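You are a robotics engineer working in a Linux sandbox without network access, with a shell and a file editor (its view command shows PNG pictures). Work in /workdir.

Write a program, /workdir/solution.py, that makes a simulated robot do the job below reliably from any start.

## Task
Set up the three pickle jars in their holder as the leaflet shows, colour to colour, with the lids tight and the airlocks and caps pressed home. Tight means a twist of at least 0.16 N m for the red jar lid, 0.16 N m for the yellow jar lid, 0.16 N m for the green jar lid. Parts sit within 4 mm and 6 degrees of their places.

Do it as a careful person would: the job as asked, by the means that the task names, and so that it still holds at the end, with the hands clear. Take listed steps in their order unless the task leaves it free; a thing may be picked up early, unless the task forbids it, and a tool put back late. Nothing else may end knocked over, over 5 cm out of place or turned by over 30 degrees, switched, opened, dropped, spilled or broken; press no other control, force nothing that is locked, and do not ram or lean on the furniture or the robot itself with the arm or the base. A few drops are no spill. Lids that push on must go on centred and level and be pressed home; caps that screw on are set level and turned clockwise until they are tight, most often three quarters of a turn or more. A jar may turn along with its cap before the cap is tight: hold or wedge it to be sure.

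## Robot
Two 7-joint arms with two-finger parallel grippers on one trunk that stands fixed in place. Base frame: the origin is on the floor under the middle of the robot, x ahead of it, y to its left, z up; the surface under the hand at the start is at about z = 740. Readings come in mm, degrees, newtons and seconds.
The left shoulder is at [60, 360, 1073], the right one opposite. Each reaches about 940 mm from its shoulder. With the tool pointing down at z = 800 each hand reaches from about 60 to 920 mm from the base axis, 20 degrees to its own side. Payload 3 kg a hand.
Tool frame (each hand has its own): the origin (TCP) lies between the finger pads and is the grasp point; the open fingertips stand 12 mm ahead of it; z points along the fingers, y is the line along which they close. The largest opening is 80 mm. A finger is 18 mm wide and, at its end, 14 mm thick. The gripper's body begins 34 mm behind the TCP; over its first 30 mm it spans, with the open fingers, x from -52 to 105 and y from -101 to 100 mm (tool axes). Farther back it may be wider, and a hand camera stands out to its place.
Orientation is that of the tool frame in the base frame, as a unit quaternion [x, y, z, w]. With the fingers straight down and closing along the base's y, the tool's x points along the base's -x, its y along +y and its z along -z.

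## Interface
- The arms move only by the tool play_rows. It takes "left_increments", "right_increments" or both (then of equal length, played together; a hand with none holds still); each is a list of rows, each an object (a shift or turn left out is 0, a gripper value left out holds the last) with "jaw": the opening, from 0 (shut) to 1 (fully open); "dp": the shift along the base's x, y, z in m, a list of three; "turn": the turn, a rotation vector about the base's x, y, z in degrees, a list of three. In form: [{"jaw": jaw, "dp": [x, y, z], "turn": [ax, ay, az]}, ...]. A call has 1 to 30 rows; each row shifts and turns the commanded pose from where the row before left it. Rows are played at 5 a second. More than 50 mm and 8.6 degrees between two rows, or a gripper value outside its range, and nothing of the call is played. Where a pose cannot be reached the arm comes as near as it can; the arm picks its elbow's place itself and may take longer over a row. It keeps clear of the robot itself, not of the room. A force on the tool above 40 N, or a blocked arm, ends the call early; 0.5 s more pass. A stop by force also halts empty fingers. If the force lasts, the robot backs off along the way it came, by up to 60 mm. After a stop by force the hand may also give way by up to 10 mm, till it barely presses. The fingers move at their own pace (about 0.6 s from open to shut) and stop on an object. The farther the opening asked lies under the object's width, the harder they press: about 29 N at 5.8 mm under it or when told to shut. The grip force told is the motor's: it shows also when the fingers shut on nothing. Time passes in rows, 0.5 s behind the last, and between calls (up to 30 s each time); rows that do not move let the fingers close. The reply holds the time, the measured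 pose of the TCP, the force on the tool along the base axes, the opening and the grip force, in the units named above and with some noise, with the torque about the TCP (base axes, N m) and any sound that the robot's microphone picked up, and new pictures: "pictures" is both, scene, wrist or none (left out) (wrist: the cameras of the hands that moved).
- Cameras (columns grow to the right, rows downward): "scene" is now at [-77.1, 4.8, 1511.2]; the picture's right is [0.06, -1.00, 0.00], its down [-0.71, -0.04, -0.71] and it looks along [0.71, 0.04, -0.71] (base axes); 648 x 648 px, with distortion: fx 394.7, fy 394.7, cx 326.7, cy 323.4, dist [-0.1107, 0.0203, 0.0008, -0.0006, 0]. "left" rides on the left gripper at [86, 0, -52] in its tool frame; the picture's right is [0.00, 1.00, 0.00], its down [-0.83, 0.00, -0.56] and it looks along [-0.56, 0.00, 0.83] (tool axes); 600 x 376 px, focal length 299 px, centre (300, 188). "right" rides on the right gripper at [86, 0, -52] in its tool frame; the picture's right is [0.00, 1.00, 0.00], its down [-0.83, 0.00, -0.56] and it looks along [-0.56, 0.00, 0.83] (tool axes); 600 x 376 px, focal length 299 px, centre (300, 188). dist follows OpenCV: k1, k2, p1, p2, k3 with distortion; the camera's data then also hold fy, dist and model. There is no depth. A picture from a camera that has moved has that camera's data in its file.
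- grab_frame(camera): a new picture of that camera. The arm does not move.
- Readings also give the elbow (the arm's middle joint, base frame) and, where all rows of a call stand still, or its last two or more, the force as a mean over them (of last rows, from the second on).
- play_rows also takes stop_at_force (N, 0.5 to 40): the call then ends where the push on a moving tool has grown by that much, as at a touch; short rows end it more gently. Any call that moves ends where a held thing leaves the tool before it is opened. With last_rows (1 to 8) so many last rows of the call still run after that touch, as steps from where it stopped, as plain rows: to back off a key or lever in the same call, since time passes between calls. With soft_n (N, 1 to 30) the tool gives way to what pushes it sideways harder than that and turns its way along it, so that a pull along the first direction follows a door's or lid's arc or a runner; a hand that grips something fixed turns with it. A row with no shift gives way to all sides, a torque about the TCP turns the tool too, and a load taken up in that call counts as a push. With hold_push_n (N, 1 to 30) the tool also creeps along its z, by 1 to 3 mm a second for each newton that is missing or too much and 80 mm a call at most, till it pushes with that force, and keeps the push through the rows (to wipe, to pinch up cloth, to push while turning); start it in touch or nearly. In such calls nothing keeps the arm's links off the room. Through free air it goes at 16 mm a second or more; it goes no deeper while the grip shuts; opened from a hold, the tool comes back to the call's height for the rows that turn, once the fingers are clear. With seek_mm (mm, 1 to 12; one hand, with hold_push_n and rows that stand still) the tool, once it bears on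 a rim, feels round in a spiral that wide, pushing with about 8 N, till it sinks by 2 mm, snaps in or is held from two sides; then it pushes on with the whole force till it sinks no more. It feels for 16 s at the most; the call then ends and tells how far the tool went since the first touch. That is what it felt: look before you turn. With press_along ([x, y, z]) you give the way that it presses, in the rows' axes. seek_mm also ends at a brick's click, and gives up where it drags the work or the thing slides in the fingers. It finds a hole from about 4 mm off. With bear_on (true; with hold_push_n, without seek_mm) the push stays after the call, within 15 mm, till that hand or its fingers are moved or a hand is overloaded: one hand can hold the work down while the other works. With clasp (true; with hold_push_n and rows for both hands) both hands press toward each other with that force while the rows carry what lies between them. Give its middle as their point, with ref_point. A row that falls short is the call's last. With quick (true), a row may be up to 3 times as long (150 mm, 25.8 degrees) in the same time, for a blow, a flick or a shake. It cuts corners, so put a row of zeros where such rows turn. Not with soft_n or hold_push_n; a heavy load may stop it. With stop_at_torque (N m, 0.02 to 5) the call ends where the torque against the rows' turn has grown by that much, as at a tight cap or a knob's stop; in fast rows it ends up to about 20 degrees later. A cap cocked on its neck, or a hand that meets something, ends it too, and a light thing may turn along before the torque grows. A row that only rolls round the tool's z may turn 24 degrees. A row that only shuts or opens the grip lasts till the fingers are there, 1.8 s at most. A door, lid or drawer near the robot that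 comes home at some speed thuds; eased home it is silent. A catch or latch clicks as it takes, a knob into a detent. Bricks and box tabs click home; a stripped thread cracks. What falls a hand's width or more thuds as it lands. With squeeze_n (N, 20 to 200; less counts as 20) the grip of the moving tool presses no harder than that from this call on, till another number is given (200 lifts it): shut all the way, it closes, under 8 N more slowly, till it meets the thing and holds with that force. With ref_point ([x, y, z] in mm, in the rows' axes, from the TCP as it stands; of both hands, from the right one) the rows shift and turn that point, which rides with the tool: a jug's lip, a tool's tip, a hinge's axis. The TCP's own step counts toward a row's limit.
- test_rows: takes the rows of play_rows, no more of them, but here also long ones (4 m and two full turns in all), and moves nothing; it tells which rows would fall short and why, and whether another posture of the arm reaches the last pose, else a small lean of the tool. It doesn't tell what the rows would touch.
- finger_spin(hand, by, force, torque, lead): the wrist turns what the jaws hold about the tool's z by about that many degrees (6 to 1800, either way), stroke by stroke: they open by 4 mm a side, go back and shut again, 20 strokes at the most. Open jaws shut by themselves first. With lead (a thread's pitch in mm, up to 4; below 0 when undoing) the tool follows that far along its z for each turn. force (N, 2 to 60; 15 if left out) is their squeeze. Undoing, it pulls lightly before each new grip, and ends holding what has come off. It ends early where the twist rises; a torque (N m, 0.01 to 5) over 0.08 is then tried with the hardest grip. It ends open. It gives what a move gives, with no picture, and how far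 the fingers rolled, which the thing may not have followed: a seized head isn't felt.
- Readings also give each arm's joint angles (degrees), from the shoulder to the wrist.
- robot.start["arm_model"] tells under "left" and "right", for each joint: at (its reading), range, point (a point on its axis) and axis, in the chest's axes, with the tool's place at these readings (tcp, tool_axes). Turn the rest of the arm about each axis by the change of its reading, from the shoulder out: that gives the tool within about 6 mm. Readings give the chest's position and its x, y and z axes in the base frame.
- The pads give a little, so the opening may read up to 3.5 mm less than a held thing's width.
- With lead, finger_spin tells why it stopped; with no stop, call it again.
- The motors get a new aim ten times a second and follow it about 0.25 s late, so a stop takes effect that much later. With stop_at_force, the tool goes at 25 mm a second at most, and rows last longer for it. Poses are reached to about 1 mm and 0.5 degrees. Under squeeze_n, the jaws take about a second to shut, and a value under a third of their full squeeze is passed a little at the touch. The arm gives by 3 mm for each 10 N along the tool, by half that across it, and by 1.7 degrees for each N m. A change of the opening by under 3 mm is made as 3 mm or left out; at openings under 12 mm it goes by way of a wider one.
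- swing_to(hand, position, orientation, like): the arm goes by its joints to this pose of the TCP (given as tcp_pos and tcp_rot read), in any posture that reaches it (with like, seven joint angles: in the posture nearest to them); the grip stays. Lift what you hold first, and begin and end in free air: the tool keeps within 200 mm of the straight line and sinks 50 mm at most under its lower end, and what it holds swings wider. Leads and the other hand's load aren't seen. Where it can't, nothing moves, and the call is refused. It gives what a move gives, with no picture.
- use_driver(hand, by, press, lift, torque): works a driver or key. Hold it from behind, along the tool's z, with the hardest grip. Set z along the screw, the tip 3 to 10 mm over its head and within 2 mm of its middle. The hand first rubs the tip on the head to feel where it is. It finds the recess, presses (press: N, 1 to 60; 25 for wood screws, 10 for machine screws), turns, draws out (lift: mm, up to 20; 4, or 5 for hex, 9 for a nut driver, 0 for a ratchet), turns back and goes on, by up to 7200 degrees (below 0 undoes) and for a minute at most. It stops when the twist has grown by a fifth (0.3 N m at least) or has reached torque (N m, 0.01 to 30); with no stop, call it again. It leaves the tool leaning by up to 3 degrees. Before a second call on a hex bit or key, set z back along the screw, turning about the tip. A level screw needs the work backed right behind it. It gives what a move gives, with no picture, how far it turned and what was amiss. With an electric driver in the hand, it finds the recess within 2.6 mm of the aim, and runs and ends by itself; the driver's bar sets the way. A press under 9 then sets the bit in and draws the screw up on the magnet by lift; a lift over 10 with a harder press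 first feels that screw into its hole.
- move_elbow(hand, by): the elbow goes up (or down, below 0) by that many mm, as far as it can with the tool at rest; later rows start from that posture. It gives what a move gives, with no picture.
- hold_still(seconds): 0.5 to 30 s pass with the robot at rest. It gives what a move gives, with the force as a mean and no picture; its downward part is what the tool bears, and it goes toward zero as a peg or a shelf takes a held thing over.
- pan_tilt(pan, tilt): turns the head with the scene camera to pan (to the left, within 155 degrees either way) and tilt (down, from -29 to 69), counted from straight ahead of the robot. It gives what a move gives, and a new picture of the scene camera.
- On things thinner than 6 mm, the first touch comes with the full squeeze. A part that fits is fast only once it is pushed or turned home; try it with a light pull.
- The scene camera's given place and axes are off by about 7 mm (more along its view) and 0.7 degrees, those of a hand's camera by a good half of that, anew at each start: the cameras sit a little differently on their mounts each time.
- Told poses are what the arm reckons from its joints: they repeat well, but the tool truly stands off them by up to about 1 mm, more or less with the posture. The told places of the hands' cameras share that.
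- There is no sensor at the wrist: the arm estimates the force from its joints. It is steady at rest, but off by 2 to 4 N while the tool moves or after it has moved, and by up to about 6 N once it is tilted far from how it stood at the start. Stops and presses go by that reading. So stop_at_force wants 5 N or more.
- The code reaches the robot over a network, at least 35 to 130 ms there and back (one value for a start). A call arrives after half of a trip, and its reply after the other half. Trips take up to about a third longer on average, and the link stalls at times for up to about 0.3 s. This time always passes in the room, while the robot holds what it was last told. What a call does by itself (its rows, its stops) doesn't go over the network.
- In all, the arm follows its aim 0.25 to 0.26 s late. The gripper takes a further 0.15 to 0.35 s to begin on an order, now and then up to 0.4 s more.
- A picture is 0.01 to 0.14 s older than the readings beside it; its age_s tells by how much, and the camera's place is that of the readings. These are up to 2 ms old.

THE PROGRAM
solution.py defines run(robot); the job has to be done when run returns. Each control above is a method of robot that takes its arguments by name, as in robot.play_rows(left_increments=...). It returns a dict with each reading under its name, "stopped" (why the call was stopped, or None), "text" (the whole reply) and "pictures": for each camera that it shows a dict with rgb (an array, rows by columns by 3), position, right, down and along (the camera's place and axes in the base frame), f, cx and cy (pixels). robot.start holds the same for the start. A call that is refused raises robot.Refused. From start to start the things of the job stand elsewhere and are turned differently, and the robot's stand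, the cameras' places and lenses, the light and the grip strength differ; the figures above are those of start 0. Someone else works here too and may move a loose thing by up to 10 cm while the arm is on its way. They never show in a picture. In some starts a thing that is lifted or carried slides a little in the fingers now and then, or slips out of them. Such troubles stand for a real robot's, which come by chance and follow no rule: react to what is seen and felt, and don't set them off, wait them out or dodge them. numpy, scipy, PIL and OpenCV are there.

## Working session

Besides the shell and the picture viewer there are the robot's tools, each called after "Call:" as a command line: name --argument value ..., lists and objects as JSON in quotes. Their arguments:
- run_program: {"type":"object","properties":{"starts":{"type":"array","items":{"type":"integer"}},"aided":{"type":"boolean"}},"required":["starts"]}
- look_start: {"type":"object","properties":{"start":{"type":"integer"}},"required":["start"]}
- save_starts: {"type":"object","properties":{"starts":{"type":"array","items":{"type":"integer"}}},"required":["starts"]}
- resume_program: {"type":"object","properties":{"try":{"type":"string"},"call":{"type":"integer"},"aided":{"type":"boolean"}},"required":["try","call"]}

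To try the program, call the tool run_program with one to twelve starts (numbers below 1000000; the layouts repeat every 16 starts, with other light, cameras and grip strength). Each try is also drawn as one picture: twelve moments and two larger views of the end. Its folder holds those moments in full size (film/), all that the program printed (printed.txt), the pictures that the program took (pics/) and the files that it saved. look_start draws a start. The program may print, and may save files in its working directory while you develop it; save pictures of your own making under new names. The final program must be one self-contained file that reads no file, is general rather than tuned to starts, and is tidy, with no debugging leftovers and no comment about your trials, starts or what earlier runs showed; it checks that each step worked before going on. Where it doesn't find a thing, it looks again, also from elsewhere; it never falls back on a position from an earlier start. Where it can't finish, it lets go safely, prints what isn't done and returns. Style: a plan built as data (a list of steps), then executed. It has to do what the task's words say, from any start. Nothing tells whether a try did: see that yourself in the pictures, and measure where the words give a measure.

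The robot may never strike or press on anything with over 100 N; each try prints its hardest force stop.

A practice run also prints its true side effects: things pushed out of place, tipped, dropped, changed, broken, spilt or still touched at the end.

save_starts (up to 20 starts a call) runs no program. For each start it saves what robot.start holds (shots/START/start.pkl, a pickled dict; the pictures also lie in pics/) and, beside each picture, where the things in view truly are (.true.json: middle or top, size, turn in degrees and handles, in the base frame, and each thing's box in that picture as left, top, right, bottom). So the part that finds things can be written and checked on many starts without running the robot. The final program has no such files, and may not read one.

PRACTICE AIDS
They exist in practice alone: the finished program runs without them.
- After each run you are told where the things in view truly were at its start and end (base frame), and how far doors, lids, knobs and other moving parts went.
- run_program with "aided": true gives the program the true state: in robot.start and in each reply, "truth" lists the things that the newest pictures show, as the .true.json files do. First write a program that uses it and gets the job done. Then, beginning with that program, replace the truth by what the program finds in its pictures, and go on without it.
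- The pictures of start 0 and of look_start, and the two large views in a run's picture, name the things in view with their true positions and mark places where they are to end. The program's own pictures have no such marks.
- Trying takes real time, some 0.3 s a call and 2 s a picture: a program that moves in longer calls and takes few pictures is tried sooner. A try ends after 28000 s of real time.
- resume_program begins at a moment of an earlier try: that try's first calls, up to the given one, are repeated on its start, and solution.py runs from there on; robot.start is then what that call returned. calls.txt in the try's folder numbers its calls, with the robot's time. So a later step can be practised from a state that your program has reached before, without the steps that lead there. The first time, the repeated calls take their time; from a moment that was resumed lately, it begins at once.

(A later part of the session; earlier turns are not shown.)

```bash
cd /workdir; cat dev/src/10_geometry.py
```

```text
"""Set up three pickle jars in their holder: jars, weights, lids, airlocks, caps.

Everything is found with the two hand cameras, by fitting the outlines of coloured models to
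the pictures. Lengths are in mm, angles in degrees, poses are 4 x 4 matrices in the base frame.
"""
from dataclasses import dataclass, field
from itertools import product

import cv2
import numpy as np
from scipy.spatial.transform import Rotation

TABLE = 740.0
HANDS = ("left", "right")
COLOURS = ("red", "yellow", "green")
UP = np.array([0.0, 0.0, 1.0])
WORK_AREA = ((250.0, 1080.0), (-640.0, 700.0))


# ---------------------------------------------------------------- poses

def spin(axis, degrees):
    """The rotation matrix for a turn about an axis."""
    axis = np.asarray(axis, float)
    return Rotation.from_rotvec(axis / np.linalg.norm(axis) * degrees, degrees=True).as_matrix()


def turned(yaw=0.0, tilt=0.0):
    """A tilt about y, then a yaw about z."""
    (cy, ct), (sy, st) = np.cos(np.radians([yaw, tilt])), np.sin(np.radians([yaw, tilt]))
    return np.array([[cy * ct, -sy, cy * st], [sy * ct, cy, sy * st], [-st, 0.0, ct]])


def pointing(yaw=0.0, tilt=0.0):
    """The tool pointing down; a positive tilt swings the fingers to the camera's side."""
    return turned(yaw, tilt + 180.0)


def pose_of(position=(0.0, 0.0, 0.0), rotation=np.eye(3)):
    pose = np.eye(4)
    pose[:3, :3], pose[:3, 3] = rotation, position
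    return pose


def shifted(pose, by):
    return pose_of(pose[:3, 3] + by, pose[:3, :3])


def at_height(pose, z):
    return shifted(pose, UP * (z - pose[2, 3]))


def inverse(pose):
    return pose_of(-pose[:3, 3] @ pose[:3, :3], pose[:3, :3].T)


def apply(pose, points):
    return np.asarray(points, float) @ pose[:3, :3].T + pose[:3, 3]


def rotation_vector(matrix):
    return Rotation.from_matrix(matrix).as_rotvec(degrees=True)


def apart(a, b):
    """How far two poses lie from each other: (mm, degrees)."""
    return (np.linalg.norm(a[:3, 3] - b[:3, 3]),
            np.linalg.norm(rotation_vector(a[:3, :3] @ b[:3, :3].T)))


def heading(vector):
    return np.degrees(np.arctan2(vector[1], vector[0]))


def lean(pose):
    """The angle between a thing's own axis and the vertical."""
    return np.degrees(np.arccos(np.clip(pose[2, 2], -1.0, 1.0)))


def wrapped(degrees):
    return (degrees + 180.0) % 360.0 - 180.0


def ramp(value, low, high):
    return np.clip((value - low) / (high - low), 0.0, 1.0)


# ---------------------------------------------------------------- the things

def rings(*profile, count=40):
    """Points on circles round z, given as (radius, height)."""
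    angle = np.arange(count) * 2 * np.pi / count
    return np.concatenate([np.c_[r * np.cos(angle), r * np.sin(angle), np.full(count, float(z))]
                           for r, z in profile])


def corners(xs, ys, zs):
    return np.array(list(product(xs, ys, zs)), float)


def shell(xs, ys, zs, step=10.0):
    """Points all over the faces of a box."""
    spans = [np.linspace(a, b, int(np.ceil((b - a) / step)) + 1) for a, b in (xs, ys, zs)]
    points = corners(*spans)
    return points[((points == points.min(0)) | (points == points.max(0))).any(1)]


@dataclass
class Patch:
    """A convex piece of one tint ("own": the thing's colour). Higher layers hide lower ones."""
    tint: str
    points: np.ndarray
    facing: np.ndarray = None
    layer: int = 0
    least_slant: float = 0.2


@dataclass
class Rim:
    """A circle on a round wall, with the tint above (side 1) or below it (side -1)."""
    tint: str
    radius: float
    height: float
    side: int


@dataclass
class Shape:
    """A kind of thing. Its origin is the middle of its foot as it stands when assembled."""
    patches: list
    solid: np.ndarray
    anchors: tuple = (0,)          # the patches whose blobs suggest where it is
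    rests: tuple = (0,)            # the leans at which it can lie; the first is the usual one
    round: bool = True
    rims: list = field(default_factory=list)

    def __post_init__(self):
        self.height = self.solid[:, 2].max()
        self.middle = UP * self.height / 2

    def resting(self, xy, rotation, support=TABLE):
        """The pose with its middle over xy and its lowest point on the support."""
        foot = (self.solid @ rotation[2]).min()
        return pose_of([*(xy - (rotation @ self.middle)[:2]), support - foot], rotation)


POCKET = {"red": -95.0, "yellow": 0.0, "green": 95.0}
LEAFLET_FACE = turned(0, 20)

SHAPES = {
    "holder": Shape(
        [Patch(c, corners((x - 24, x + 24), (-44.5, -35.5), (34.3,)), UP, 1)
         for c, x in POCKET.items()]
        + [Patch("oak", np.r_[corners((-148, 148), (-43, 43), (34,)),
                              corners((-143, 143), (-48, 48), (34,))], UP)],
        shell((-148, 148), (-48, 48), (0, 34)), anchors=(0, 1, 2), round=False),
    "rack": Shape(
        [Patch("pale", corners((-85, 85), (-26, 26), (18,)), UP)],
        shell((-85, 85), (-26, 26), (0, 18)), round=False),
    "leaflet": Shape(
        [Patch("paper", corners((0,), (-200, 200), (0, 282)) @ LEAFLET_FACE.T, -LEAFLET_FACE[:, 0])],
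        np.r_[shell((0, 4), (-210, 210), (0, 282), 14) @ LEAFLET_FACE.T,
              shell((20, 190), (-210, 210), (0, 40), 25)], round=False),
    "jar": Shape(
        [Patch("own", corners((29.2,), (-20, 20), (46, 70)) @ turned(a).T, turned(a)[:, 0])
         for a in (0, 90, 180, 270)],
        np.r_[shell((-29, 29), (-29, 29), (0, 84)),
              rings((28, 91), (26, 98), (26, 108), (26, 118), count=24)],
        rests=(0, 90), round=False),
    "weight": Shape(
        [Patch("glass", rings((21.5, 0), (21.5, 9.8), (20.3, 11))),
         Patch("glass", rings((7, 11), (7, 26), (6, 27), count=20))],
        np.r_[rings((21.5, 0), (21.5, 11), (12, 11), count=24), rings((7, 19), (7, 27), count=12)],
        rests=(0, 90, 132, 180)),
    "lid": Shape(
        [Patch("own", rings((29.5, 0), (29.5, 14.7))),
         Patch("black", rings((10, 14.7), (10, 18.7), count=24), UP, 1, -0.02)],
        np.r_[rings((29.5, 0), (29.5, 14.7), (20, 14.7), count=32), rings((10, 18.7), count=12)],
        rests=(0, 90, 168, 180)),
    "airlock": Shape(
        [Patch("own", rings((8.8, 21), (16, 33))),
         Patch("own", rings((8.8, 10.5), (8.8, 21), count=24)),
         Patch("grey", rings((16, 33), (16, 90))),
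         Patch("grey", rings((3, 0), (5, 5.5), (5, 10.5), count=16))],
        np.r_[rings((3, 0), (8.8, 10.5), (8.8, 21), count=12),
              rings(*[(16, z) for z in np.linspace(33, 90, 8)], (8, 90), count=16)],
        rests=(90, 180),
        rims=[Rim("own", 8.8, 10.5, 1), Rim("own", 16, 33, -1),
              Rim("own", 16.2, 57.5, 1), Rim("own", 16.2, 59.5, -1)]),
    "cap": Shape(
        [Patch("own", rings((19, 0), (19, 11.5), (17.8, 12.7)))],
        rings((19, 0), (19, 12.7), (9, 12.7), count=24),
        rests=(0, 90, 180)),
}


@dataclass(eq=False)
class Thing:
    kind: str
    colour: str = None
    pose: np.ndarray = None        # None while its place is not known
    placed: bool = False

    @property
    def shape(self):
        return SHAPES[self.kind]

    @property
    def name(self):
        return f"{self.colour} {self.kind}" if self.colour else self.kind

    @property
    def middle(self):
        return apply(self.pose, self.shape.middle)

    def tint(self, part):
        return self.colour if part.tint == "own" else part.tint

    def at(self, pose):
        return Thing(self.kind, self.colour, pose)


# The hand as boxes in the tool frame: (x range, y range, z range).
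HAND_BODY = [((-23, 23), (-102, 102), (-100, -34)), ((-52, -23), (-19, 19), (-82, -45)),
             ((23, 80), (-8, 8), (-100, -66)), ((76, 97), (-15, 15), (-86, -49)),
             ((97, 113), (-15, 15), (-86, -62)), ((-47, 47), (-95, 102), (-170, -100))]
CAMERA = np.array([86.0, 0.0, -52.0])
CAMERA_ALONG = np.array([-0.56, 0.0, 0.83])


def finger_boxes(opening):
    pieces = [(9, 0, 14, (-2, 12)), (10, 0, 20, (-12, -2)), (11, 4, 27, (-36, -12))]
    return [((-x, x), sorted(side * (opening / 2 + y) for y in (near, far)), zs)
            for side in (-1, 1) for x, near, far, zs in pieces]
```

```bash
cd /workdir; cat dev/src/20_vision.py
```

```text
# ---------------------------------------------------------------- seeing

def log_colours(rgb):
    """Red over green, blue over green and brightness, as logarithms."""
    level = np.log(cv2.GaussianBlur(rgb.astype(np.float32), (0, 0), 0.7) + 6)
    return np.dstack([level[..., 0] - level[..., 1], level[..., 2] - level[..., 1], level[..., 1]])


# How much a pixel has each tint, from its log colours relative to the table's.
TINTS = {
    "red": lambda r, b, v: ramp(r, 0.40, 0.70) * ramp(b, -0.15, 0.05),
    "yellow": lambda r, b, v: ramp(-b, 0.30, 0.70) * ramp(v, -1.2, -0.9) * ramp(-abs(r), -0.4, -0.25),
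    "green": lambda r, b, v: ramp(-r, 0.45, 0.80),
    "black": lambda r, b, v: ramp(-v, 0.6, 1.0) * ramp(-abs(r + 0.23), -0.6, -0.3) * ramp(b, -0.4, 0.0),
    "glass": lambda r, b, v: ramp(-r - 0.65 * b, 0.04, 0.11) * ramp(b, 0.06, 0.16) * ramp(v, -0.9, -0.6),
    "grey": lambda r, b, v: ramp(b, 0.12, 0.28) * ramp(-abs(r + 0.2), -0.25, -0.15) * ramp(v, -0.9, -0.6),
    "oak": lambda r, b, v: ramp(r - 0.25 * v, 0.09, 0.19) * ramp(-v, 0.1, 0.3) * ramp(-r, -0.45, -0.3),
    "pale": lambda r, b, v: ramp(0.4 * b - r, 0.06, 0.11) * ramp(-b, -0.24, -0.18) * ramp(v, -0.2, 0.0),
    "paper": lambda r, b, v: ramp(b, 0.14, 0.24) * ramp(r, -0.25, -0.2) * ramp(v, -0.2, 0.0),
}


class Eye:
    """A hand's camera: how it truly sits against its told place, and how it sees the table."""

    def __init__(self):
        self.mount = np.eye(4)
        self.table = np.zeros(3, np.float32)


class View:
    """One picture, with the pose and the opening of the hand that took it."""

    def __init__(self, picture, eye, tool, opening):
        self.eye, self.tool, self.opening = eye, tool, opening
        self.rgb = picture["rgb"]
        axes = np.array([picture["right"], picture["down"], picture["along"]]).T
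        self.told = pose_of(picture["position"], Rotation.from_matrix(axes).as_matrix())
        self.focal, self.centre = picture["f"], np.array([picture["cx"], picture["cy"]])
        self.maps = {}

    @property
    def camera(self):
        return self.told @ self.eye.mount

    def local(self, points):
        camera = self.camera
        return (points - camera[:3, 3]) @ camera[:3, :3]

    def project(self, points):
        local = self.local(points)
        return self.focal * local[..., :2] / np.maximum(local[..., 2:], 1.0) + self.centre

    def onto(self, pixel, z):
        """Where the ray through a pixel comes down to the height z (None if it doesn't)."""
        camera = self.camera
        ray = camera[:3, :3] @ np.r_[(pixel - self.centre) / self.focal, 1.0]
        reach = (z - camera[2, 3]) / ray[2]
        return camera[:3, 3] + ray * reach if reach > 0 else None

    def map(self, tint):
        if tint not in self.maps:
            colours = cv2.split(log_colours(self.rgb) - self.eye.table)
            self.maps[tint] = (255 * TINTS[tint](*colours)).astype(np.uint8)
        return self.maps[tint]

    def free(self):
        """The pixels that the fingers and the picture's border leave free."""
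        if "free" not in self.maps:
            mask = np.zeros(self.rgb.shape[:2], np.uint8)
            mask[4:-4, 4:-4] = 1
            for box in finger_boxes(self.opening):
                pixels = self.project(apply(self.tool, corners(*box)))
                cv2.fillConvexPoly(mask, cv2.convexHull(pixels.astype(np.int32)), 0)
            self.maps["free"] = cv2.erode(mask, np.ones((5, 5), np.uint8))
        return self.maps["free"]

    def lookup(self, image, pixels):
        columns, rows = np.moveaxis(np.rint(pixels).astype(int), -1, 0)
        return image[np.clip(rows, 0, image.shape[0] - 1), np.clip(columns, 0, image.shape[1] - 1)]

    def shows(self, points):
        return (self.lookup(self.free(), self.project(points)) > 0) & (self.local(points)[..., 2] > 25)

    def blobs(self, tint):
        """The middle and the area of each patch of a tint."""
        mask = cv2.morphologyEx((self.map(tint) > 127).astype(np.uint8), cv2.MORPH_CLOSE, np.ones((3, 3)))
        outlines, _ = cv2.findContours(mask, cv2.RETR_EXTERNAL, cv2.CHAIN_APPROX_SIMPLE)
        moments = [cv2.moments(cv2.convexHull(outline)) for outline in outlines]
        return [(np.array([m["m10"], m["m01"]]) / m["m00"], m["m00"]) for m in moments if m["m00"] >= 20]


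def faces(patch, pose, view):
    if patch.facing is None:
        return True
    to_camera = view.camera[:3, 3] - apply(pose, patch.points.mean(0))
    return (pose[:3, :3] @ patch.facing) @ to_camera > patch.least_slant * np.linalg.norm(to_camera)


def hull_of(points, view):
    """The corners of a convex piece's outline (as points and pixels) and its sides' normals."""
    pixels = view.project(points)
    order = cv2.convexHull(pixels.astype(np.float32), returnPoints=False)[:, 0]
    sides = np.roll(pixels[order], -1, 0) - pixels[order]
    lengths = np.linalg.norm(sides, axis=1) + 1e-9
    return points[order], pixels[order], np.c_[sides[:, 1], -sides[:, 0]] / lengths[:, None], lengths


def expected_edges(thing, view):
    """Where a thing's edges should show: a list of (tint, points, outward normals in the picture)."""
    if view.local(thing.middle)[2] < 40:
        return []
    hulls = [(patch, *hull_of(apply(thing.pose, patch.points), view))
             for patch in thing.shape.patches if faces(patch, thing.pose, view)]
    edges = []
    for patch, tips, _, normals, lengths in hulls:
        ends = np.cumsum(lengths)
        along = np.arange(1.0, ends[-1], np.clip(ends[-1] / 120, 2.0, 8.0))
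        side = np.searchsorted(ends, along)
        share = (1 - (ends[side] - along) / lengths[side])[:, None]
        points = tips[side] * (1 - share) + np.roll(tips, -1, 0)[side] * share
        pixels, keep = view.project(points), view.shows(points)
        for other, _, outline, outward, _ in hulls:
            if other is not patch and other.layer >= patch.layer:
                keep &= (pixels @ outward.T - (outline * outward).sum(1)).max(1) > 2.0
        edges.append((thing.tint(patch), points[keep], normals[side][keep]))
    for rim in thing.shape.rims if view.local(thing.middle)[2] < 190 else ():
        points = apply(thing.pose, rings((rim.radius, rim.height), count=72))
        radial = (points - points.mean(0)) / rim.radius
        to_camera = view.camera[:3, 3] - points
        keep = view.shows(points) & ((radial * to_camera).sum(1) > 0.4 * np.linalg.norm(to_camera, axis=1))
        pixels = view.project(points)
        normals = (np.roll(pixels, -1, 0) - np.roll(pixels, 1, 0))[:, ::-1] * [1, -1]
        outward = view.project(points - rim.side * thing.pose[:3, 2]) - pixels
        normals *= (np.sign((normals * outward).sum(1)) / (np.linalg.norm(normals, axis=1) + 1e-9))[:, None]
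        edges.append((thing.tint(rim), points[keep], normals[keep]))
    return [edge for edge in edges if len(edge[1]) > 2]


def edge_offsets(view, tint, pixels, normals, reach):
    """How far along each normal the tint ends, to a fraction of a pixel (NaN where it doesn't)."""
    steps = np.arange(-reach - 3, reach + 3.1, 0.5)
    grid = (pixels[:, None] + steps[:, None] * normals[:, None]).astype(np.float32)
    share, colour = (cv2.remap(image, grid, None, cv2.INTER_LINEAR, borderMode=cv2.BORDER_REPLICATE)
                     .astype(float) for image in (view.map(tint), view.rgb))
    inner = np.arange(6, len(steps) - 6)
    drop = sum(share[:, inner - k] - share[:, inner + k] for k in (2, 3, 4)) / (3 * 255)
    best = np.argmax(drop - 0.15 * abs(steps[inner]) / reach, 1)
    each = np.arange(len(pixels))
    window = colour[each[:, None], inner[best][:, None] + np.arange(-4, 5)]
    contrast = window[:, 0] - window[:, -1]
    filled = ((window - window[:, -1:]) * contrast[:, None]).sum(2) / ((contrast ** 2).sum(1)[:, None] + 1e-6)
    offsets = steps[inner[best]] + (np.clip(filled, -0.2, 1.2).sum(1) - 4.5) / 2
    return np.where(drop[each, best] > 0.3, offsets, np.nan)


def edge_errors(thing, view, reach):
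    """For each edge point: the point, pixels gained per mm that it moves, and pixels it is off."""
    edges = expected_edges(thing, view)
    if not edges:
        return np.zeros((0, 3)), np.zeros((0, 3)), np.zeros(0)
    errors = np.concatenate([edge_offsets(view, tint, view.project(points), normals, reach)
                             for tint, points, normals in edges])
    points, normals = (np.concatenate([edge[k] for edge in edges]) for k in (1, 2))
    local = view.local(points)
    slopes = np.c_[normals, -(normals * local[:, :2]).sum(1) / local[:, 2]] * view.focal / local[:, 2:]
    return points, slopes @ view.camera[:3, :3].T, errors


def weighted_edges(thing, view, reach):
    """The edge points that were found, weighted so that stray ones count little."""
    points, slopes, errors = edge_errors(thing, view, reach)
    found = ~np.isnan(errors)
    weights = 0.5 / np.sqrt(1 + (errors[found] / max(0.7, reach / 2.5)) ** 2)
    return points[found], slopes[found] * weights[:, None], errors[found] * weights


def agreement(thing, view, within=1.2):
    """The share of a thing's edge points that lie on an edge of its tint, and how many there are."""
    errors = edge_errors(thing, view, 2)[2]
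    return (float(np.mean(abs(errors) < within)) if len(errors) else 0.0), len(errors)


def motion_rows(points, slopes, about):
    """How the edge errors change with a shift (mm) and a turn (degrees) in the axes of a pose."""
    levers = np.radians(np.cross(points - about[:3, 3], slopes))
    return np.c_[slopes @ about[:3, :3], levers @ about[:3, :3]]


def small_move(change):
    return pose_of(change[:3], Rotation.from_rotvec(change[3:], degrees=True).as_matrix())


# How freely a fit may shift (x, y, z) and turn (about x, y, z) a thing.
ON_TABLE = (30, 30, 0.01, 0.01, 0.01, 20)
IN_FINGERS = (6, 0.3, 6, 0.5, 8, 4)
IN_STACK = (10, 10, 0.01, 0.01, 0.01, 5)
ANY_HEIGHT = (10, 10, 10, 0.01, 0.01, 5)
ANY_WAY = (10, 10, 10, 10, 10, 10)


def fitted(thing, views, freedom=ON_TABLE, reaches=(8, 5, 3, 2, 2), about=None):
    """The thing, moved so that its edges lie on those of the pictures."""
    about = pose_of(thing.middle) if about is None else about
    stiffness = 1 / np.array(freedom, float) ** 2
    change, moved = np.zeros(6), thing
    for reach in reaches:
        normal, pull = np.diag(stiffness), -stiffness * change
        for view in views:
            points, slopes, errors = weighted_edges(moved, view, reach)
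            rows = motion_rows(points, slopes, shifted(about, about[:3, :3] @ change[:3]))
            normal, pull = normal + rows.T @ rows, pull + rows.T @ errors
        change = change + np.linalg.solve(normal, pull)
        moved = thing.at(about @ small_move(change) @ inverse(about) @ thing.pose)
    return moved


def calibrate(things, views):
    """Fit the mounts of the cameras and the places of the things to all pictures at once."""
    eyes = list({id(view.eye): view.eye for view in views}.values())
    freedom = np.array([5, 5, 5, 0.6, 0.6, 0.6] * len(eyes) + list(ON_TABLE) * len(things), float)
    for reach in (9, 7, 5, 4, 3, 2, 2, 2):
        normal, pull = np.diag(1 / freedom ** 2), np.zeros(len(freedom))
        for (k, thing), view in product(enumerate(things), views):
            points, slopes, errors = weighted_edges(thing, view, reach)
            rows = np.c_[-motion_rows(points, slopes, view.camera),
                         motion_rows(points, slopes, pose_of(thing.middle))]
            slots = np.r_[np.arange(6) + 6 * eyes.index(view.eye), np.arange(6) + 6 * (len(eyes) + k)]
            normal[np.ix_(slots, slots)] += rows.T @ rows
            pull[slots] += rows.T @ errors
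        change = np.linalg.solve(normal, pull).reshape(-1, 6)
        for eye, step in zip(eyes, change):
            eye.mount = eye.mount @ small_move(step)
        for thing, step in zip(things, change[len(eyes):]):
            about = pose_of(thing.middle)
            thing.pose = about @ small_move(step) @ inverse(about) @ thing.pose
    for view in views:
        view.maps.pop("free", None)


def tint_share(thing, poses, view):
    """For each pose, how much of the thing's patches shows their tints."""
    total, count = np.zeros(len(poses)), np.zeros(len(poses))
    for patch in thing.shape.patches:
        middle = patch.points.mean(0)
        some = patch.points[::max(1, len(patch.points) // 12)]
        probes = np.concatenate([middle + (some - middle) * part for part in (0.55, 0.8)])
        points = probes @ np.swapaxes(poses[:, :3, :3], 1, 2) + poses[:, None, :3, 3]
        seen = view.shows(points)
        if patch.facing is not None:
            to_camera = view.camera[:3, 3] - points
            slant = ((poses[:, :3, :3] @ patch.facing)[:, None] * to_camera).sum(2)
            seen &= slant > patch.least_slant * np.linalg.norm(to_camera, axis=2)
        total += (view.lookup(view.map(thing.tint(patch)), view.project(points)) * seen).mean(1) / 255
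        count += seen.mean(1)
    return total / np.maximum(count, 0.6)


def guesses(thing, view, rests, supports):
    """Rough poses of a thing: one for each blob that could be a patch of it."""
    shape = thing.shape
    for anchor, rest, support in product(shape.anchors, rests, supports):
        patch = shape.patches[anchor]
        yaws = [0] if shape.round and rest % 180 == 0 else range(0, 360, 6)
        rolls = [0] if shape.round or rest == 0 else range(0, 360, 90)
        poses = np.array([shape.resting(np.zeros(2), turned(yaw, rest) @ turned(roll), support)
                          for yaw, roll in product(yaws, rolls)])
        middles = poses[:, :3, :3] @ patch.points.mean(0) + poses[:, :3, 3]
        for pixel, area in view.blobs(thing.tint(patch)):
            spots = [view.onto(pixel, z) for z in middles[:, 2]]
            if any(spot is None for spot in spots) or not in_work_area(spots[0]):
                continue
            moved = poses.copy()
            moved[:, :3, 3] += np.array(spots) - middles
            shares = tint_share(thing, moved, view)
            pose = moved[np.argmax(shares)]
            whole = cv2.contourArea(hull_of(apply(pose, patch.points), view)[1].astype(np.float32))
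            if shares.max() > 0.45 and 0.4 < area / (whole + 1e-6) < 3.5:
                yield thing.at(pose)


def in_work_area(point):
    return all(low < value < high for value, (low, high) in zip(point, WORK_AREA))


def evidence(thing, views):
    """How well pictures bear out a thing's pose: each counts by how much of it it should show."""
    shares = [agreement(thing, view) for view in views]
    return sum(max(share - 0.45, -0.1) * min(count / 30, 1.0) for share, count in shares)


def candidates(thing, views, rests=None, supports=(TABLE,)):
    """Where a thing may be, as (evidence, thing at that pose), the best first."""
    found = []
    for view in views:
        for guess in guesses(thing, view, rests or thing.shape.rests[:1], supports):
            guess = fitted(guess, [view], reaches=(6, 4, 3, 2))
            if agreement(guess, view)[0] < 0.55 or any(alike(guess, other) for _, other in found):
                continue
            near = [other for other in views if other.shows(guess.middle)] or [view]
            guess = fitted(guess, near, reaches=(4, 3, 2))
            found.append((evidence(guess, near), guess))
    return sorted(found, key=lambda pair: -pair[0])


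def alike(a, b):
    """Whether two poses of a thing are the same as far as its symmetry lets one tell."""
    turn = {"jar": 90, "rack": 180}.get(a.kind, 360)
    twist = (heading(a.pose[:3, 1]) - heading(b.pose[:3, 1]) + turn / 2) % turn - turn / 2
    return (np.linalg.norm(a.middle - b.middle) < 6 and a.pose[:3, 2] @ b.pose[:3, 2] > 0.99
            and (a.shape.round or abs(twist) < 8))


def find_leaflet(views):
    """The leaflet is too large to show as one blob, so its lower edge is searched for."""
    leaflet = Thing("leaflet")
    poses = np.array([pose_of((x, y, TABLE), turned(yaw)) for x, y, yaw in
                      product(range(700, 1080, 12), range(-300, 400, 14), range(-24, 25, 6))])
    paper = np.r_[corners((0,), range(-185, 186, 37), (14,)),
                  corners((0,), (-188, 188), (40, 80, 120))] @ LEAFLET_FACE.T
    beside = np.r_[corners((-14,), range(-185, 186, 37), (0,)),
                   corners((0,), (-222, 222), (15, 40, 80)) @ LEAFLET_FACE.T]
    signs = np.r_[np.ones(len(paper)), -np.ones(len(beside))]
    points = np.r_[paper, beside] @ np.swapaxes(poses[:, :3, :3], 1, 2) + poses[:, None, :3, 3]
    scores = sum((view.lookup(view.map("paper"), view.project(points)) * view.shows(points)) @ signs
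                 for view in views) / 255
    if scores.max() < len(paper):
        return None
    return fitted(leaflet.at(poses[np.argmax(scores)]), views)
```

```bash
cd /workdir; cat dev/ev1.py; cat dev/kin1.py; cat solution.py; nproc; free -g
```

```text
import sys,pickle,time
from sol import *
def load(s,run='009'):
    d=pickle.load(open(f'/workdir/runs/{run}_start{s}/data.pkl','rb')); eyes={h:Eye() for h in HANDS}; V=[]
    for l in d['log']:
        v=View(l['pic'],eyes[l['hand']],pose_of(*l['tcp']),l['width']); v.tag=l['tag']; v.hand=l['hand']; V.append(v)
    for h in HANDS: eyes[h].table=np.median([np.median(log_colours(v.rgb)[:270].reshape(-1,3),0) for v in V if v.hand==h and v.tag=='survey'],0)
    return d,eyes,V
def truth_of(d,t):
    c=[x for x in d['truth'] if x['name'].split()[-1]==t.kind and (t.colour is None or t.kind=='weight' or x['name'].startswith(t.colour))]
    return min(c,key=lambda x:np.linalg.norm(x['centre'][:2]-t.middle[:2])) if c else None
def draw(v,things,s=1):
    im=cv2.resize(v.rgb,None,fx=s,fy=s,interpolation=cv2.INTER_CUBIC)
    for t in things:
        P,_,e=edge_errors(t,v,2)
        for p,x in zip(v.project(P),e): cv2.circle(im,tuple(int(round(c)) for c in (p+.5)*s-.5),1 if s>1 else 0,(0,0,255) if abs(x)<1.2 else (255,0,255),-1)
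    return im[::-1,::-1]
if __name__=='__main__':
  for s in map(int,sys.argv[1:]):
    d,eyes,V=load(s); S=[v for v in V if v.tag=='survey']; t0=time.time(); print('== start',s)
    for k,c in [('holder',None),('rack',None),('weight',None)]+list(product(('jar','lid','airlock','cap'),COLOURS)):
        C=candidates(Thing(k,c),S); out=[]
        for e,t in C[:4 if k=='weight' else 3]:
            x=truth_of(d,t); out.append('%.2f@%.0f'%(e,np.linalg.norm(x['centre'][:2]-t.middle[:2])) if x else '%.2f@%s'%(e,t.middle.round()))
        print((c or '')[:1]+k[:4],*out,end=' | ')
    L=find_leaflet(S); print('\nleaflet',L.pose[:3,3].round(),heading(L.pose[:3,0]).round(1),'%.1fs'%(time.time()-t0))
class Arm:
    def __init__(self, start, hand):
        m=start['arm_model'][hand]; A=np.array(start['chest axes'],float); o=np.array(start['chest position'],float)
        self.at=np.radians(m['at']); self.low,self.high=np.radians(m['range']).T
        self.point=np.array(m['point'])@A+o; self.axis=np.array(m['axis'])@A; self.axis/=np.linalg.norm(self.axis,axis=1)[:,None]
        self.tcp=np.array(m['tcp'])@A+o; self.rot=Rot.from_matrix((np.array(m['tool_axes'])@A).T).as_matrix()
        self.K=np.array([np.cross(np.eye(3),a) for a in self.axis]); self.K2=self.K@self.K
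        self.sense=np.sign(self.axis[0,2])
    def chain(self,q):
        n=len(q); R=np.tile(np.eye(3),(n,1,1)); p=np.zeros((n,3)); P=[];A=[]
        d=q-self.at
        for i in range(7):
            P.append(R@self.point[i]+p); A.append(R@self.axis[i])
            R=R@(np.eye(3)+np.sin(d[:,i])[:,None,None]*self.K[i]+(1-np.cos(d[:,i]))[:,None,None]*self.K2[i])
            p=P[-1]-R@self.point[i]
        return R@self.tcp+p,R@self.rot,np.stack(P,1),np.stack(A,1)
    def solve(self,pos,rot,q=None,steps=60):
        pos=np.atleast_2d(pos); rot=rot.reshape(-1,3,3); n=len(pos)
        if q is None:
            d=pos-self.point[0]; q=np.tile(np.radians([0,20,0,90,0,60,0.]),(n,1)); q[:,0]=self.sense*np.arctan2(d[:,1],d[:,0])
            p,R,P,A=self.chain(q); M=np.swapaxes(R,1,2)@rot
            q[:,6]=np.arctan2(M[:,1,0]-M[:,0,1],M[:,0,0]+M[:,1,1])*np.sign((A[:,6]*R[:,:,2]).sum(1))
        low=self.low.copy(); low[3]=np.radians(28); low[6]=-20; high=self.high.copy(); high[6]=20
        for k in range(steps):
            p,R,P,A=self.chain(q)
            e=np.c_[(pos-p)/300,Rot.from_matrix(rot@np.swapaxes(R,1,2)).as_rotvec()]
            J=np.swapaxes(np.concatenate([np.cross(A,p[:,None]-P)/300,A],2),1,2)
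            g=-q*[0,0,.1,0,.02,0,0]+.6*(np.maximum(low+.35-q,0)-np.maximum(q-high+.35,0))*[1,1,1,0,1,1,0]
            if k>steps-8: g*=0
            Jt=np.swapaxes(J,1,2)
            dq=g+(Jt@np.linalg.solve(J@Jt+2e-4*np.eye(6),e[...,None]-J@g[...,None]))[...,0]
            dq*=np.minimum(1,.3/np.maximum(abs(dq).max(1),1e-9))[:,None]
            q=np.clip(q+dq,low,high)
        mid=(self.low[6]+self.high[6])/2; q[:,6]=(q[:,6]-mid+np.pi)%(2*np.pi)-np.pi+mid
        return q,np.linalg.norm(e,axis=1)*300
import numpy as np, cv2, json, pickle
from scipy.spatial.transform import Rotation as Rot
DOWN=np.array([[-1,0,0],[0,1,0],[0,0,-1.]])
def rz(a): return Rot.from_euler('z',a,degrees=True).as_matrix()
def ry(a): return Rot.from_euler('y',a,degrees=True).as_matrix()
def rx(a): return Rot.from_euler('x',a,degrees=True).as_matrix()
class B:
    def __init__(s,robot):
        s.r=robot; s.last=robot.start; s.n=0
    def pose(s,h):
        return np.array(s.last[h+'_tcp_pos'],float),Rot.from_quat(s.last[h+'_tcp_rot']).as_matrix()
    def call(s,name,**k):
        s.last={**s.last,**getattr(s.r,name)(**k)}; return s.last
    def move(s,h,p,R=None,step=45,astep=8,jaw=None,**k):
        p0,R0=s.pose(h)
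        if R is None: R=R0
        d=np.array(p,float)-p0; rv=Rot.from_matrix(R@R0.T).as_rotvec(degrees=True)
        n=int(max(1,np.ceil(np.linalg.norm(d)/step),np.ceil(np.linalg.norm(rv)/astep)))
        rows=[{'dp':list(d/n/1000),'turn':list(rv/n)} for i in range(n)]
        if jaw is not None: rows[0]['jaw']=jaw
        while rows:
            s.call('play_rows',**{h+'_increments':rows[:30]},**k); rows=rows[30:]
            if s.last['stopped']: break
        p1,R1=s.pose(h)
        print('move',h,np.round(p,1),'err',np.round(p1-p,1),round(np.degrees(Rot.from_matrix(R@R1.T).magnitude()),2),s.last['stopped'],'F',s.last[h+'_ft_force'],'t',s.last['t'])
        return s.last
    def snap(s,cam,name=None):
        r=s.call('grab_frame',camera=cam)
        return r['pictures'][cam]
class Arm:
    def __init__(self, start, hand):
        m=start['arm_model'][hand]; A=np.array(start['chest axes'],float); o=np.array(start['chest position'],float)
        self.at=np.radians(m['at']); self.low,self.high=np.radians(m['range']).T
        self.point=np.array(m['point'])@A+o; self.axis=np.array(m['axis'])@A; self.axis/=np.linalg.norm(self.axis,axis=1)[:,None]
        self.tcp=np.array(m['tcp'])@A+o; self.rot=Rot.from_matrix((np.array(m['tool_axes'])@A).T).as_matrix()
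        self.K=np.array([np.cross(np.eye(3),a) for a in self.axis]); self.K2=self.K@self.K
        self.sense=np.sign(self.axis[0,2])
    def chain(self,q):
        n=len(q); R=np.tile(np.eye(3),(n,1,1)); p=np.zeros((n,3)); P=[];A=[]
        d=q-self.at
        for i in range(7):
            P.append(R@self.point[i]+p); A.append(R@self.axis[i])
            R=R@(np.eye(3)+np.sin(d[:,i])[:,None,None]*self.K[i]+(1-np.cos(d[:,i]))[:,None,None]*self.K2[i])
            p=P[-1]-R@self.point[i]
        return R@self.tcp+p,R@self.rot,np.stack(P,1),np.stack(A,1)
    def solve(self,pos,rot,q=None,steps=60):
        pos=np.atleast_2d(pos); rot=rot.reshape(-1,3,3); n=len(pos)
        if q is None:
            d=pos-self.point[0]; q=np.tile(np.radians([0,20,0,90,0,60,0.]),(n,1)); q[:,0]=self.sense*np.arctan2(d[:,1],d[:,0])
            p,R,P,A=self.chain(q); M=np.swapaxes(R,1,2)@rot
            q[:,6]=np.arctan2(M[:,1,0]-M[:,0,1],M[:,0,0]+M[:,1,1])*np.sign((A[:,6]*R[:,:,2]).sum(1))
        low=self.low.copy(); low[3]=np.radians(28); low[6]=-20; high=self.high.copy(); high[6]=20
        for k in range(steps):
            p,R,P,A=self.chain(q)
            e=np.c_[(pos-p)/300,Rot.from_matrix(rot@np.swapaxes(R,1,2)).as_rotvec()]
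            J=np.swapaxes(np.concatenate([np.cross(A,p[:,None]-P)/300,A],2),1,2)
            g=-q*[0,0,.1,0,.02,0,0]+.6*(np.maximum(low+.35-q,0)-np.maximum(q-high+.35,0))*[1,1,1,0,1,1,0]
            if k>steps-8: g*=0
            Jt=np.swapaxes(J,1,2)
            dq=g+(Jt@np.linalg.solve(J@Jt+2e-4*np.eye(6),e[...,None]-J@g[...,None]))[...,0]
            dq*=np.minimum(1,.3/np.maximum(abs(dq).max(1),1e-9))[:,None]
            q=np.clip(q+dq,low,high)
        mid=(self.low[6]+self.high[6])/2; q[:,6]=(q[:,6]-mid+np.pi)%(2*np.pi)-np.pi+mid
        return q,np.linalg.norm(e,axis=1)*300
def T(b,name):
    return [t for t in b.last['truth'] if t['name']==name]
def show(b,name,tag=''):
    b.snap('scene'); print('  TRUTH',tag,[(t['centre'],t['yaw'],t['tilt'],t['foot_top_z']) for t in T(b,name)])
def brief(b,h,tag=''):
    L=b.last; print('  ',tag,L[h+'_tcp_pos'],'w',L[h+'_width'],'g',L[h+'_gripper_force'],'F',L[h+'_ft_force'],'T',L[h+'_torque'],'|',L['stopped'],'|',[l for l in L['text'].split('\n') if not l.startswith(('left','right','chest','head','t:'))])
def swing(b,A,h,p,R):
    q,e=A[h].solve(np.array(p,float),R); 
    b.call('swing_to',hand=h,position=list(map(float,p)),orientation=list(Rot.from_matrix(R).as_quat()),like=list(np.degrees(q[0])))
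    print('swing',np.degrees(q[0]).round(0),e.round(1),b.last[h+'_joint angles'],np.round(b.pose(h)[0]-p,1),b.last['t'])
def jaw(b,h,w,**k):
    b.call('play_rows',**{h+'_increments':[{'jaw':w/80}]},**k); brief(b,h,'jaw')

import io,contextlib
def tool(y,t): return rz(y)@ry(t)@DOWN
CAM=np.array([86,0,-52.]); ALONG=np.array([-.5615,0,.8275])
def run(robot):
  log=[]
  with contextlib.redirect_stdout(io.StringIO()):
    b=B(robot); A={h:Arm(robot.start,h) for h in ('left','right')}
    truth=robot.start['truth']; allt={}
    def snap(h,tag):
        p=b.snap(h); log.append(dict(tag=tag,hand=h,pic=p,tcp=b.pose(h),width=b.last[h+'_width']))
        for t in b.last['truth']: allt[(t['name'],tuple(t['centre']))]=t
    def ok(h,p,R):
        q,e=A[h].solve(np.array(p,float),R); return e[0]<1 and (q[0]>A[h].low+.1).all() and (q[0]<A[h].high-.1).all()
    for h in A: b.move(h,b.pose(h)[0]*[1,1,0]+[0,0,1100])
    for h,s in (('left',1),('right',-1)):
        for x,y in ((600,130),(600,420),(340,420),(340,130)):
            if h=='left': b.move('right',[400,-430,1100])
            swing(b,A,h,[x,s*y+30,1100],tool(0,8)); snap(h,'survey')
        swing(b,A,h,[350,s*500,1100],DOWN)
    H=[t for t in truth if 'holder' in t['name']][0]; c=np.array(H['centre'])+[0,0,17]
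    for h,s in (('left',1),('right',-1)):
        d=c-A[h].point[0]; az=np.degrees(np.arctan2(d[1],d[0]))
        for y,t,dist in ((0,-15,330),(90,0,330),(180,0,330),(-90,0,330),(180,25,260),(0,0,290)):
            R=tool(az+y,t); p=c-R@(CAM+dist*ALONG); p[2]=max(p[2],960)
            for k in range(12):
                if ok(h,p,R) and p[0]<800: break
                p=p-15*d*[1,1,0]/np.linalg.norm(d[:2])
            else: continue
            try: swing(b,A,h,p,R); snap(h,'calib')
            except robot.Refused as e: log.append(dict(tag='refused',why=str(e)))
        b.move(h,b.pose(h)[0]*[1,1,0]+[0,0,1050])
        for t in truth:
            c2=np.array(t['centre'])
            if (c2[1]>0)!=(s>0) or t['name'] in ('oak jar holder','pickle leaflet'): continue
            d2=c2-A[h].point[0]; az=np.degrees(np.arctan2(d2[1],d2[0])); R=tool(az,0); p=c2*[1,1,0]+[0,0,930]
            for k in range(12):
                if ok(h,p,R) and p[0]<800: break
                p=p-15*d2*[1,1,0]/np.linalg.norm(d2[:2])
            b.move(h,p,R); snap(h,'hover')
        b.move(h,b.pose(h)[0]*[1,1,0]+[0,0,1100])
        swing(b,A,h,[350,s*500,1100],DOWN)
  pickle.dump(dict(log=log,truth=list(allt.values())),open('data.pkl','wb'))
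  print(len(log),[l['why'] for l in log if l['tag']=='refused'])
2
               total        used        free      shared  buff/cache   available
Mem:               3           0           3           0           0           3
Swap:              0           0           0
```

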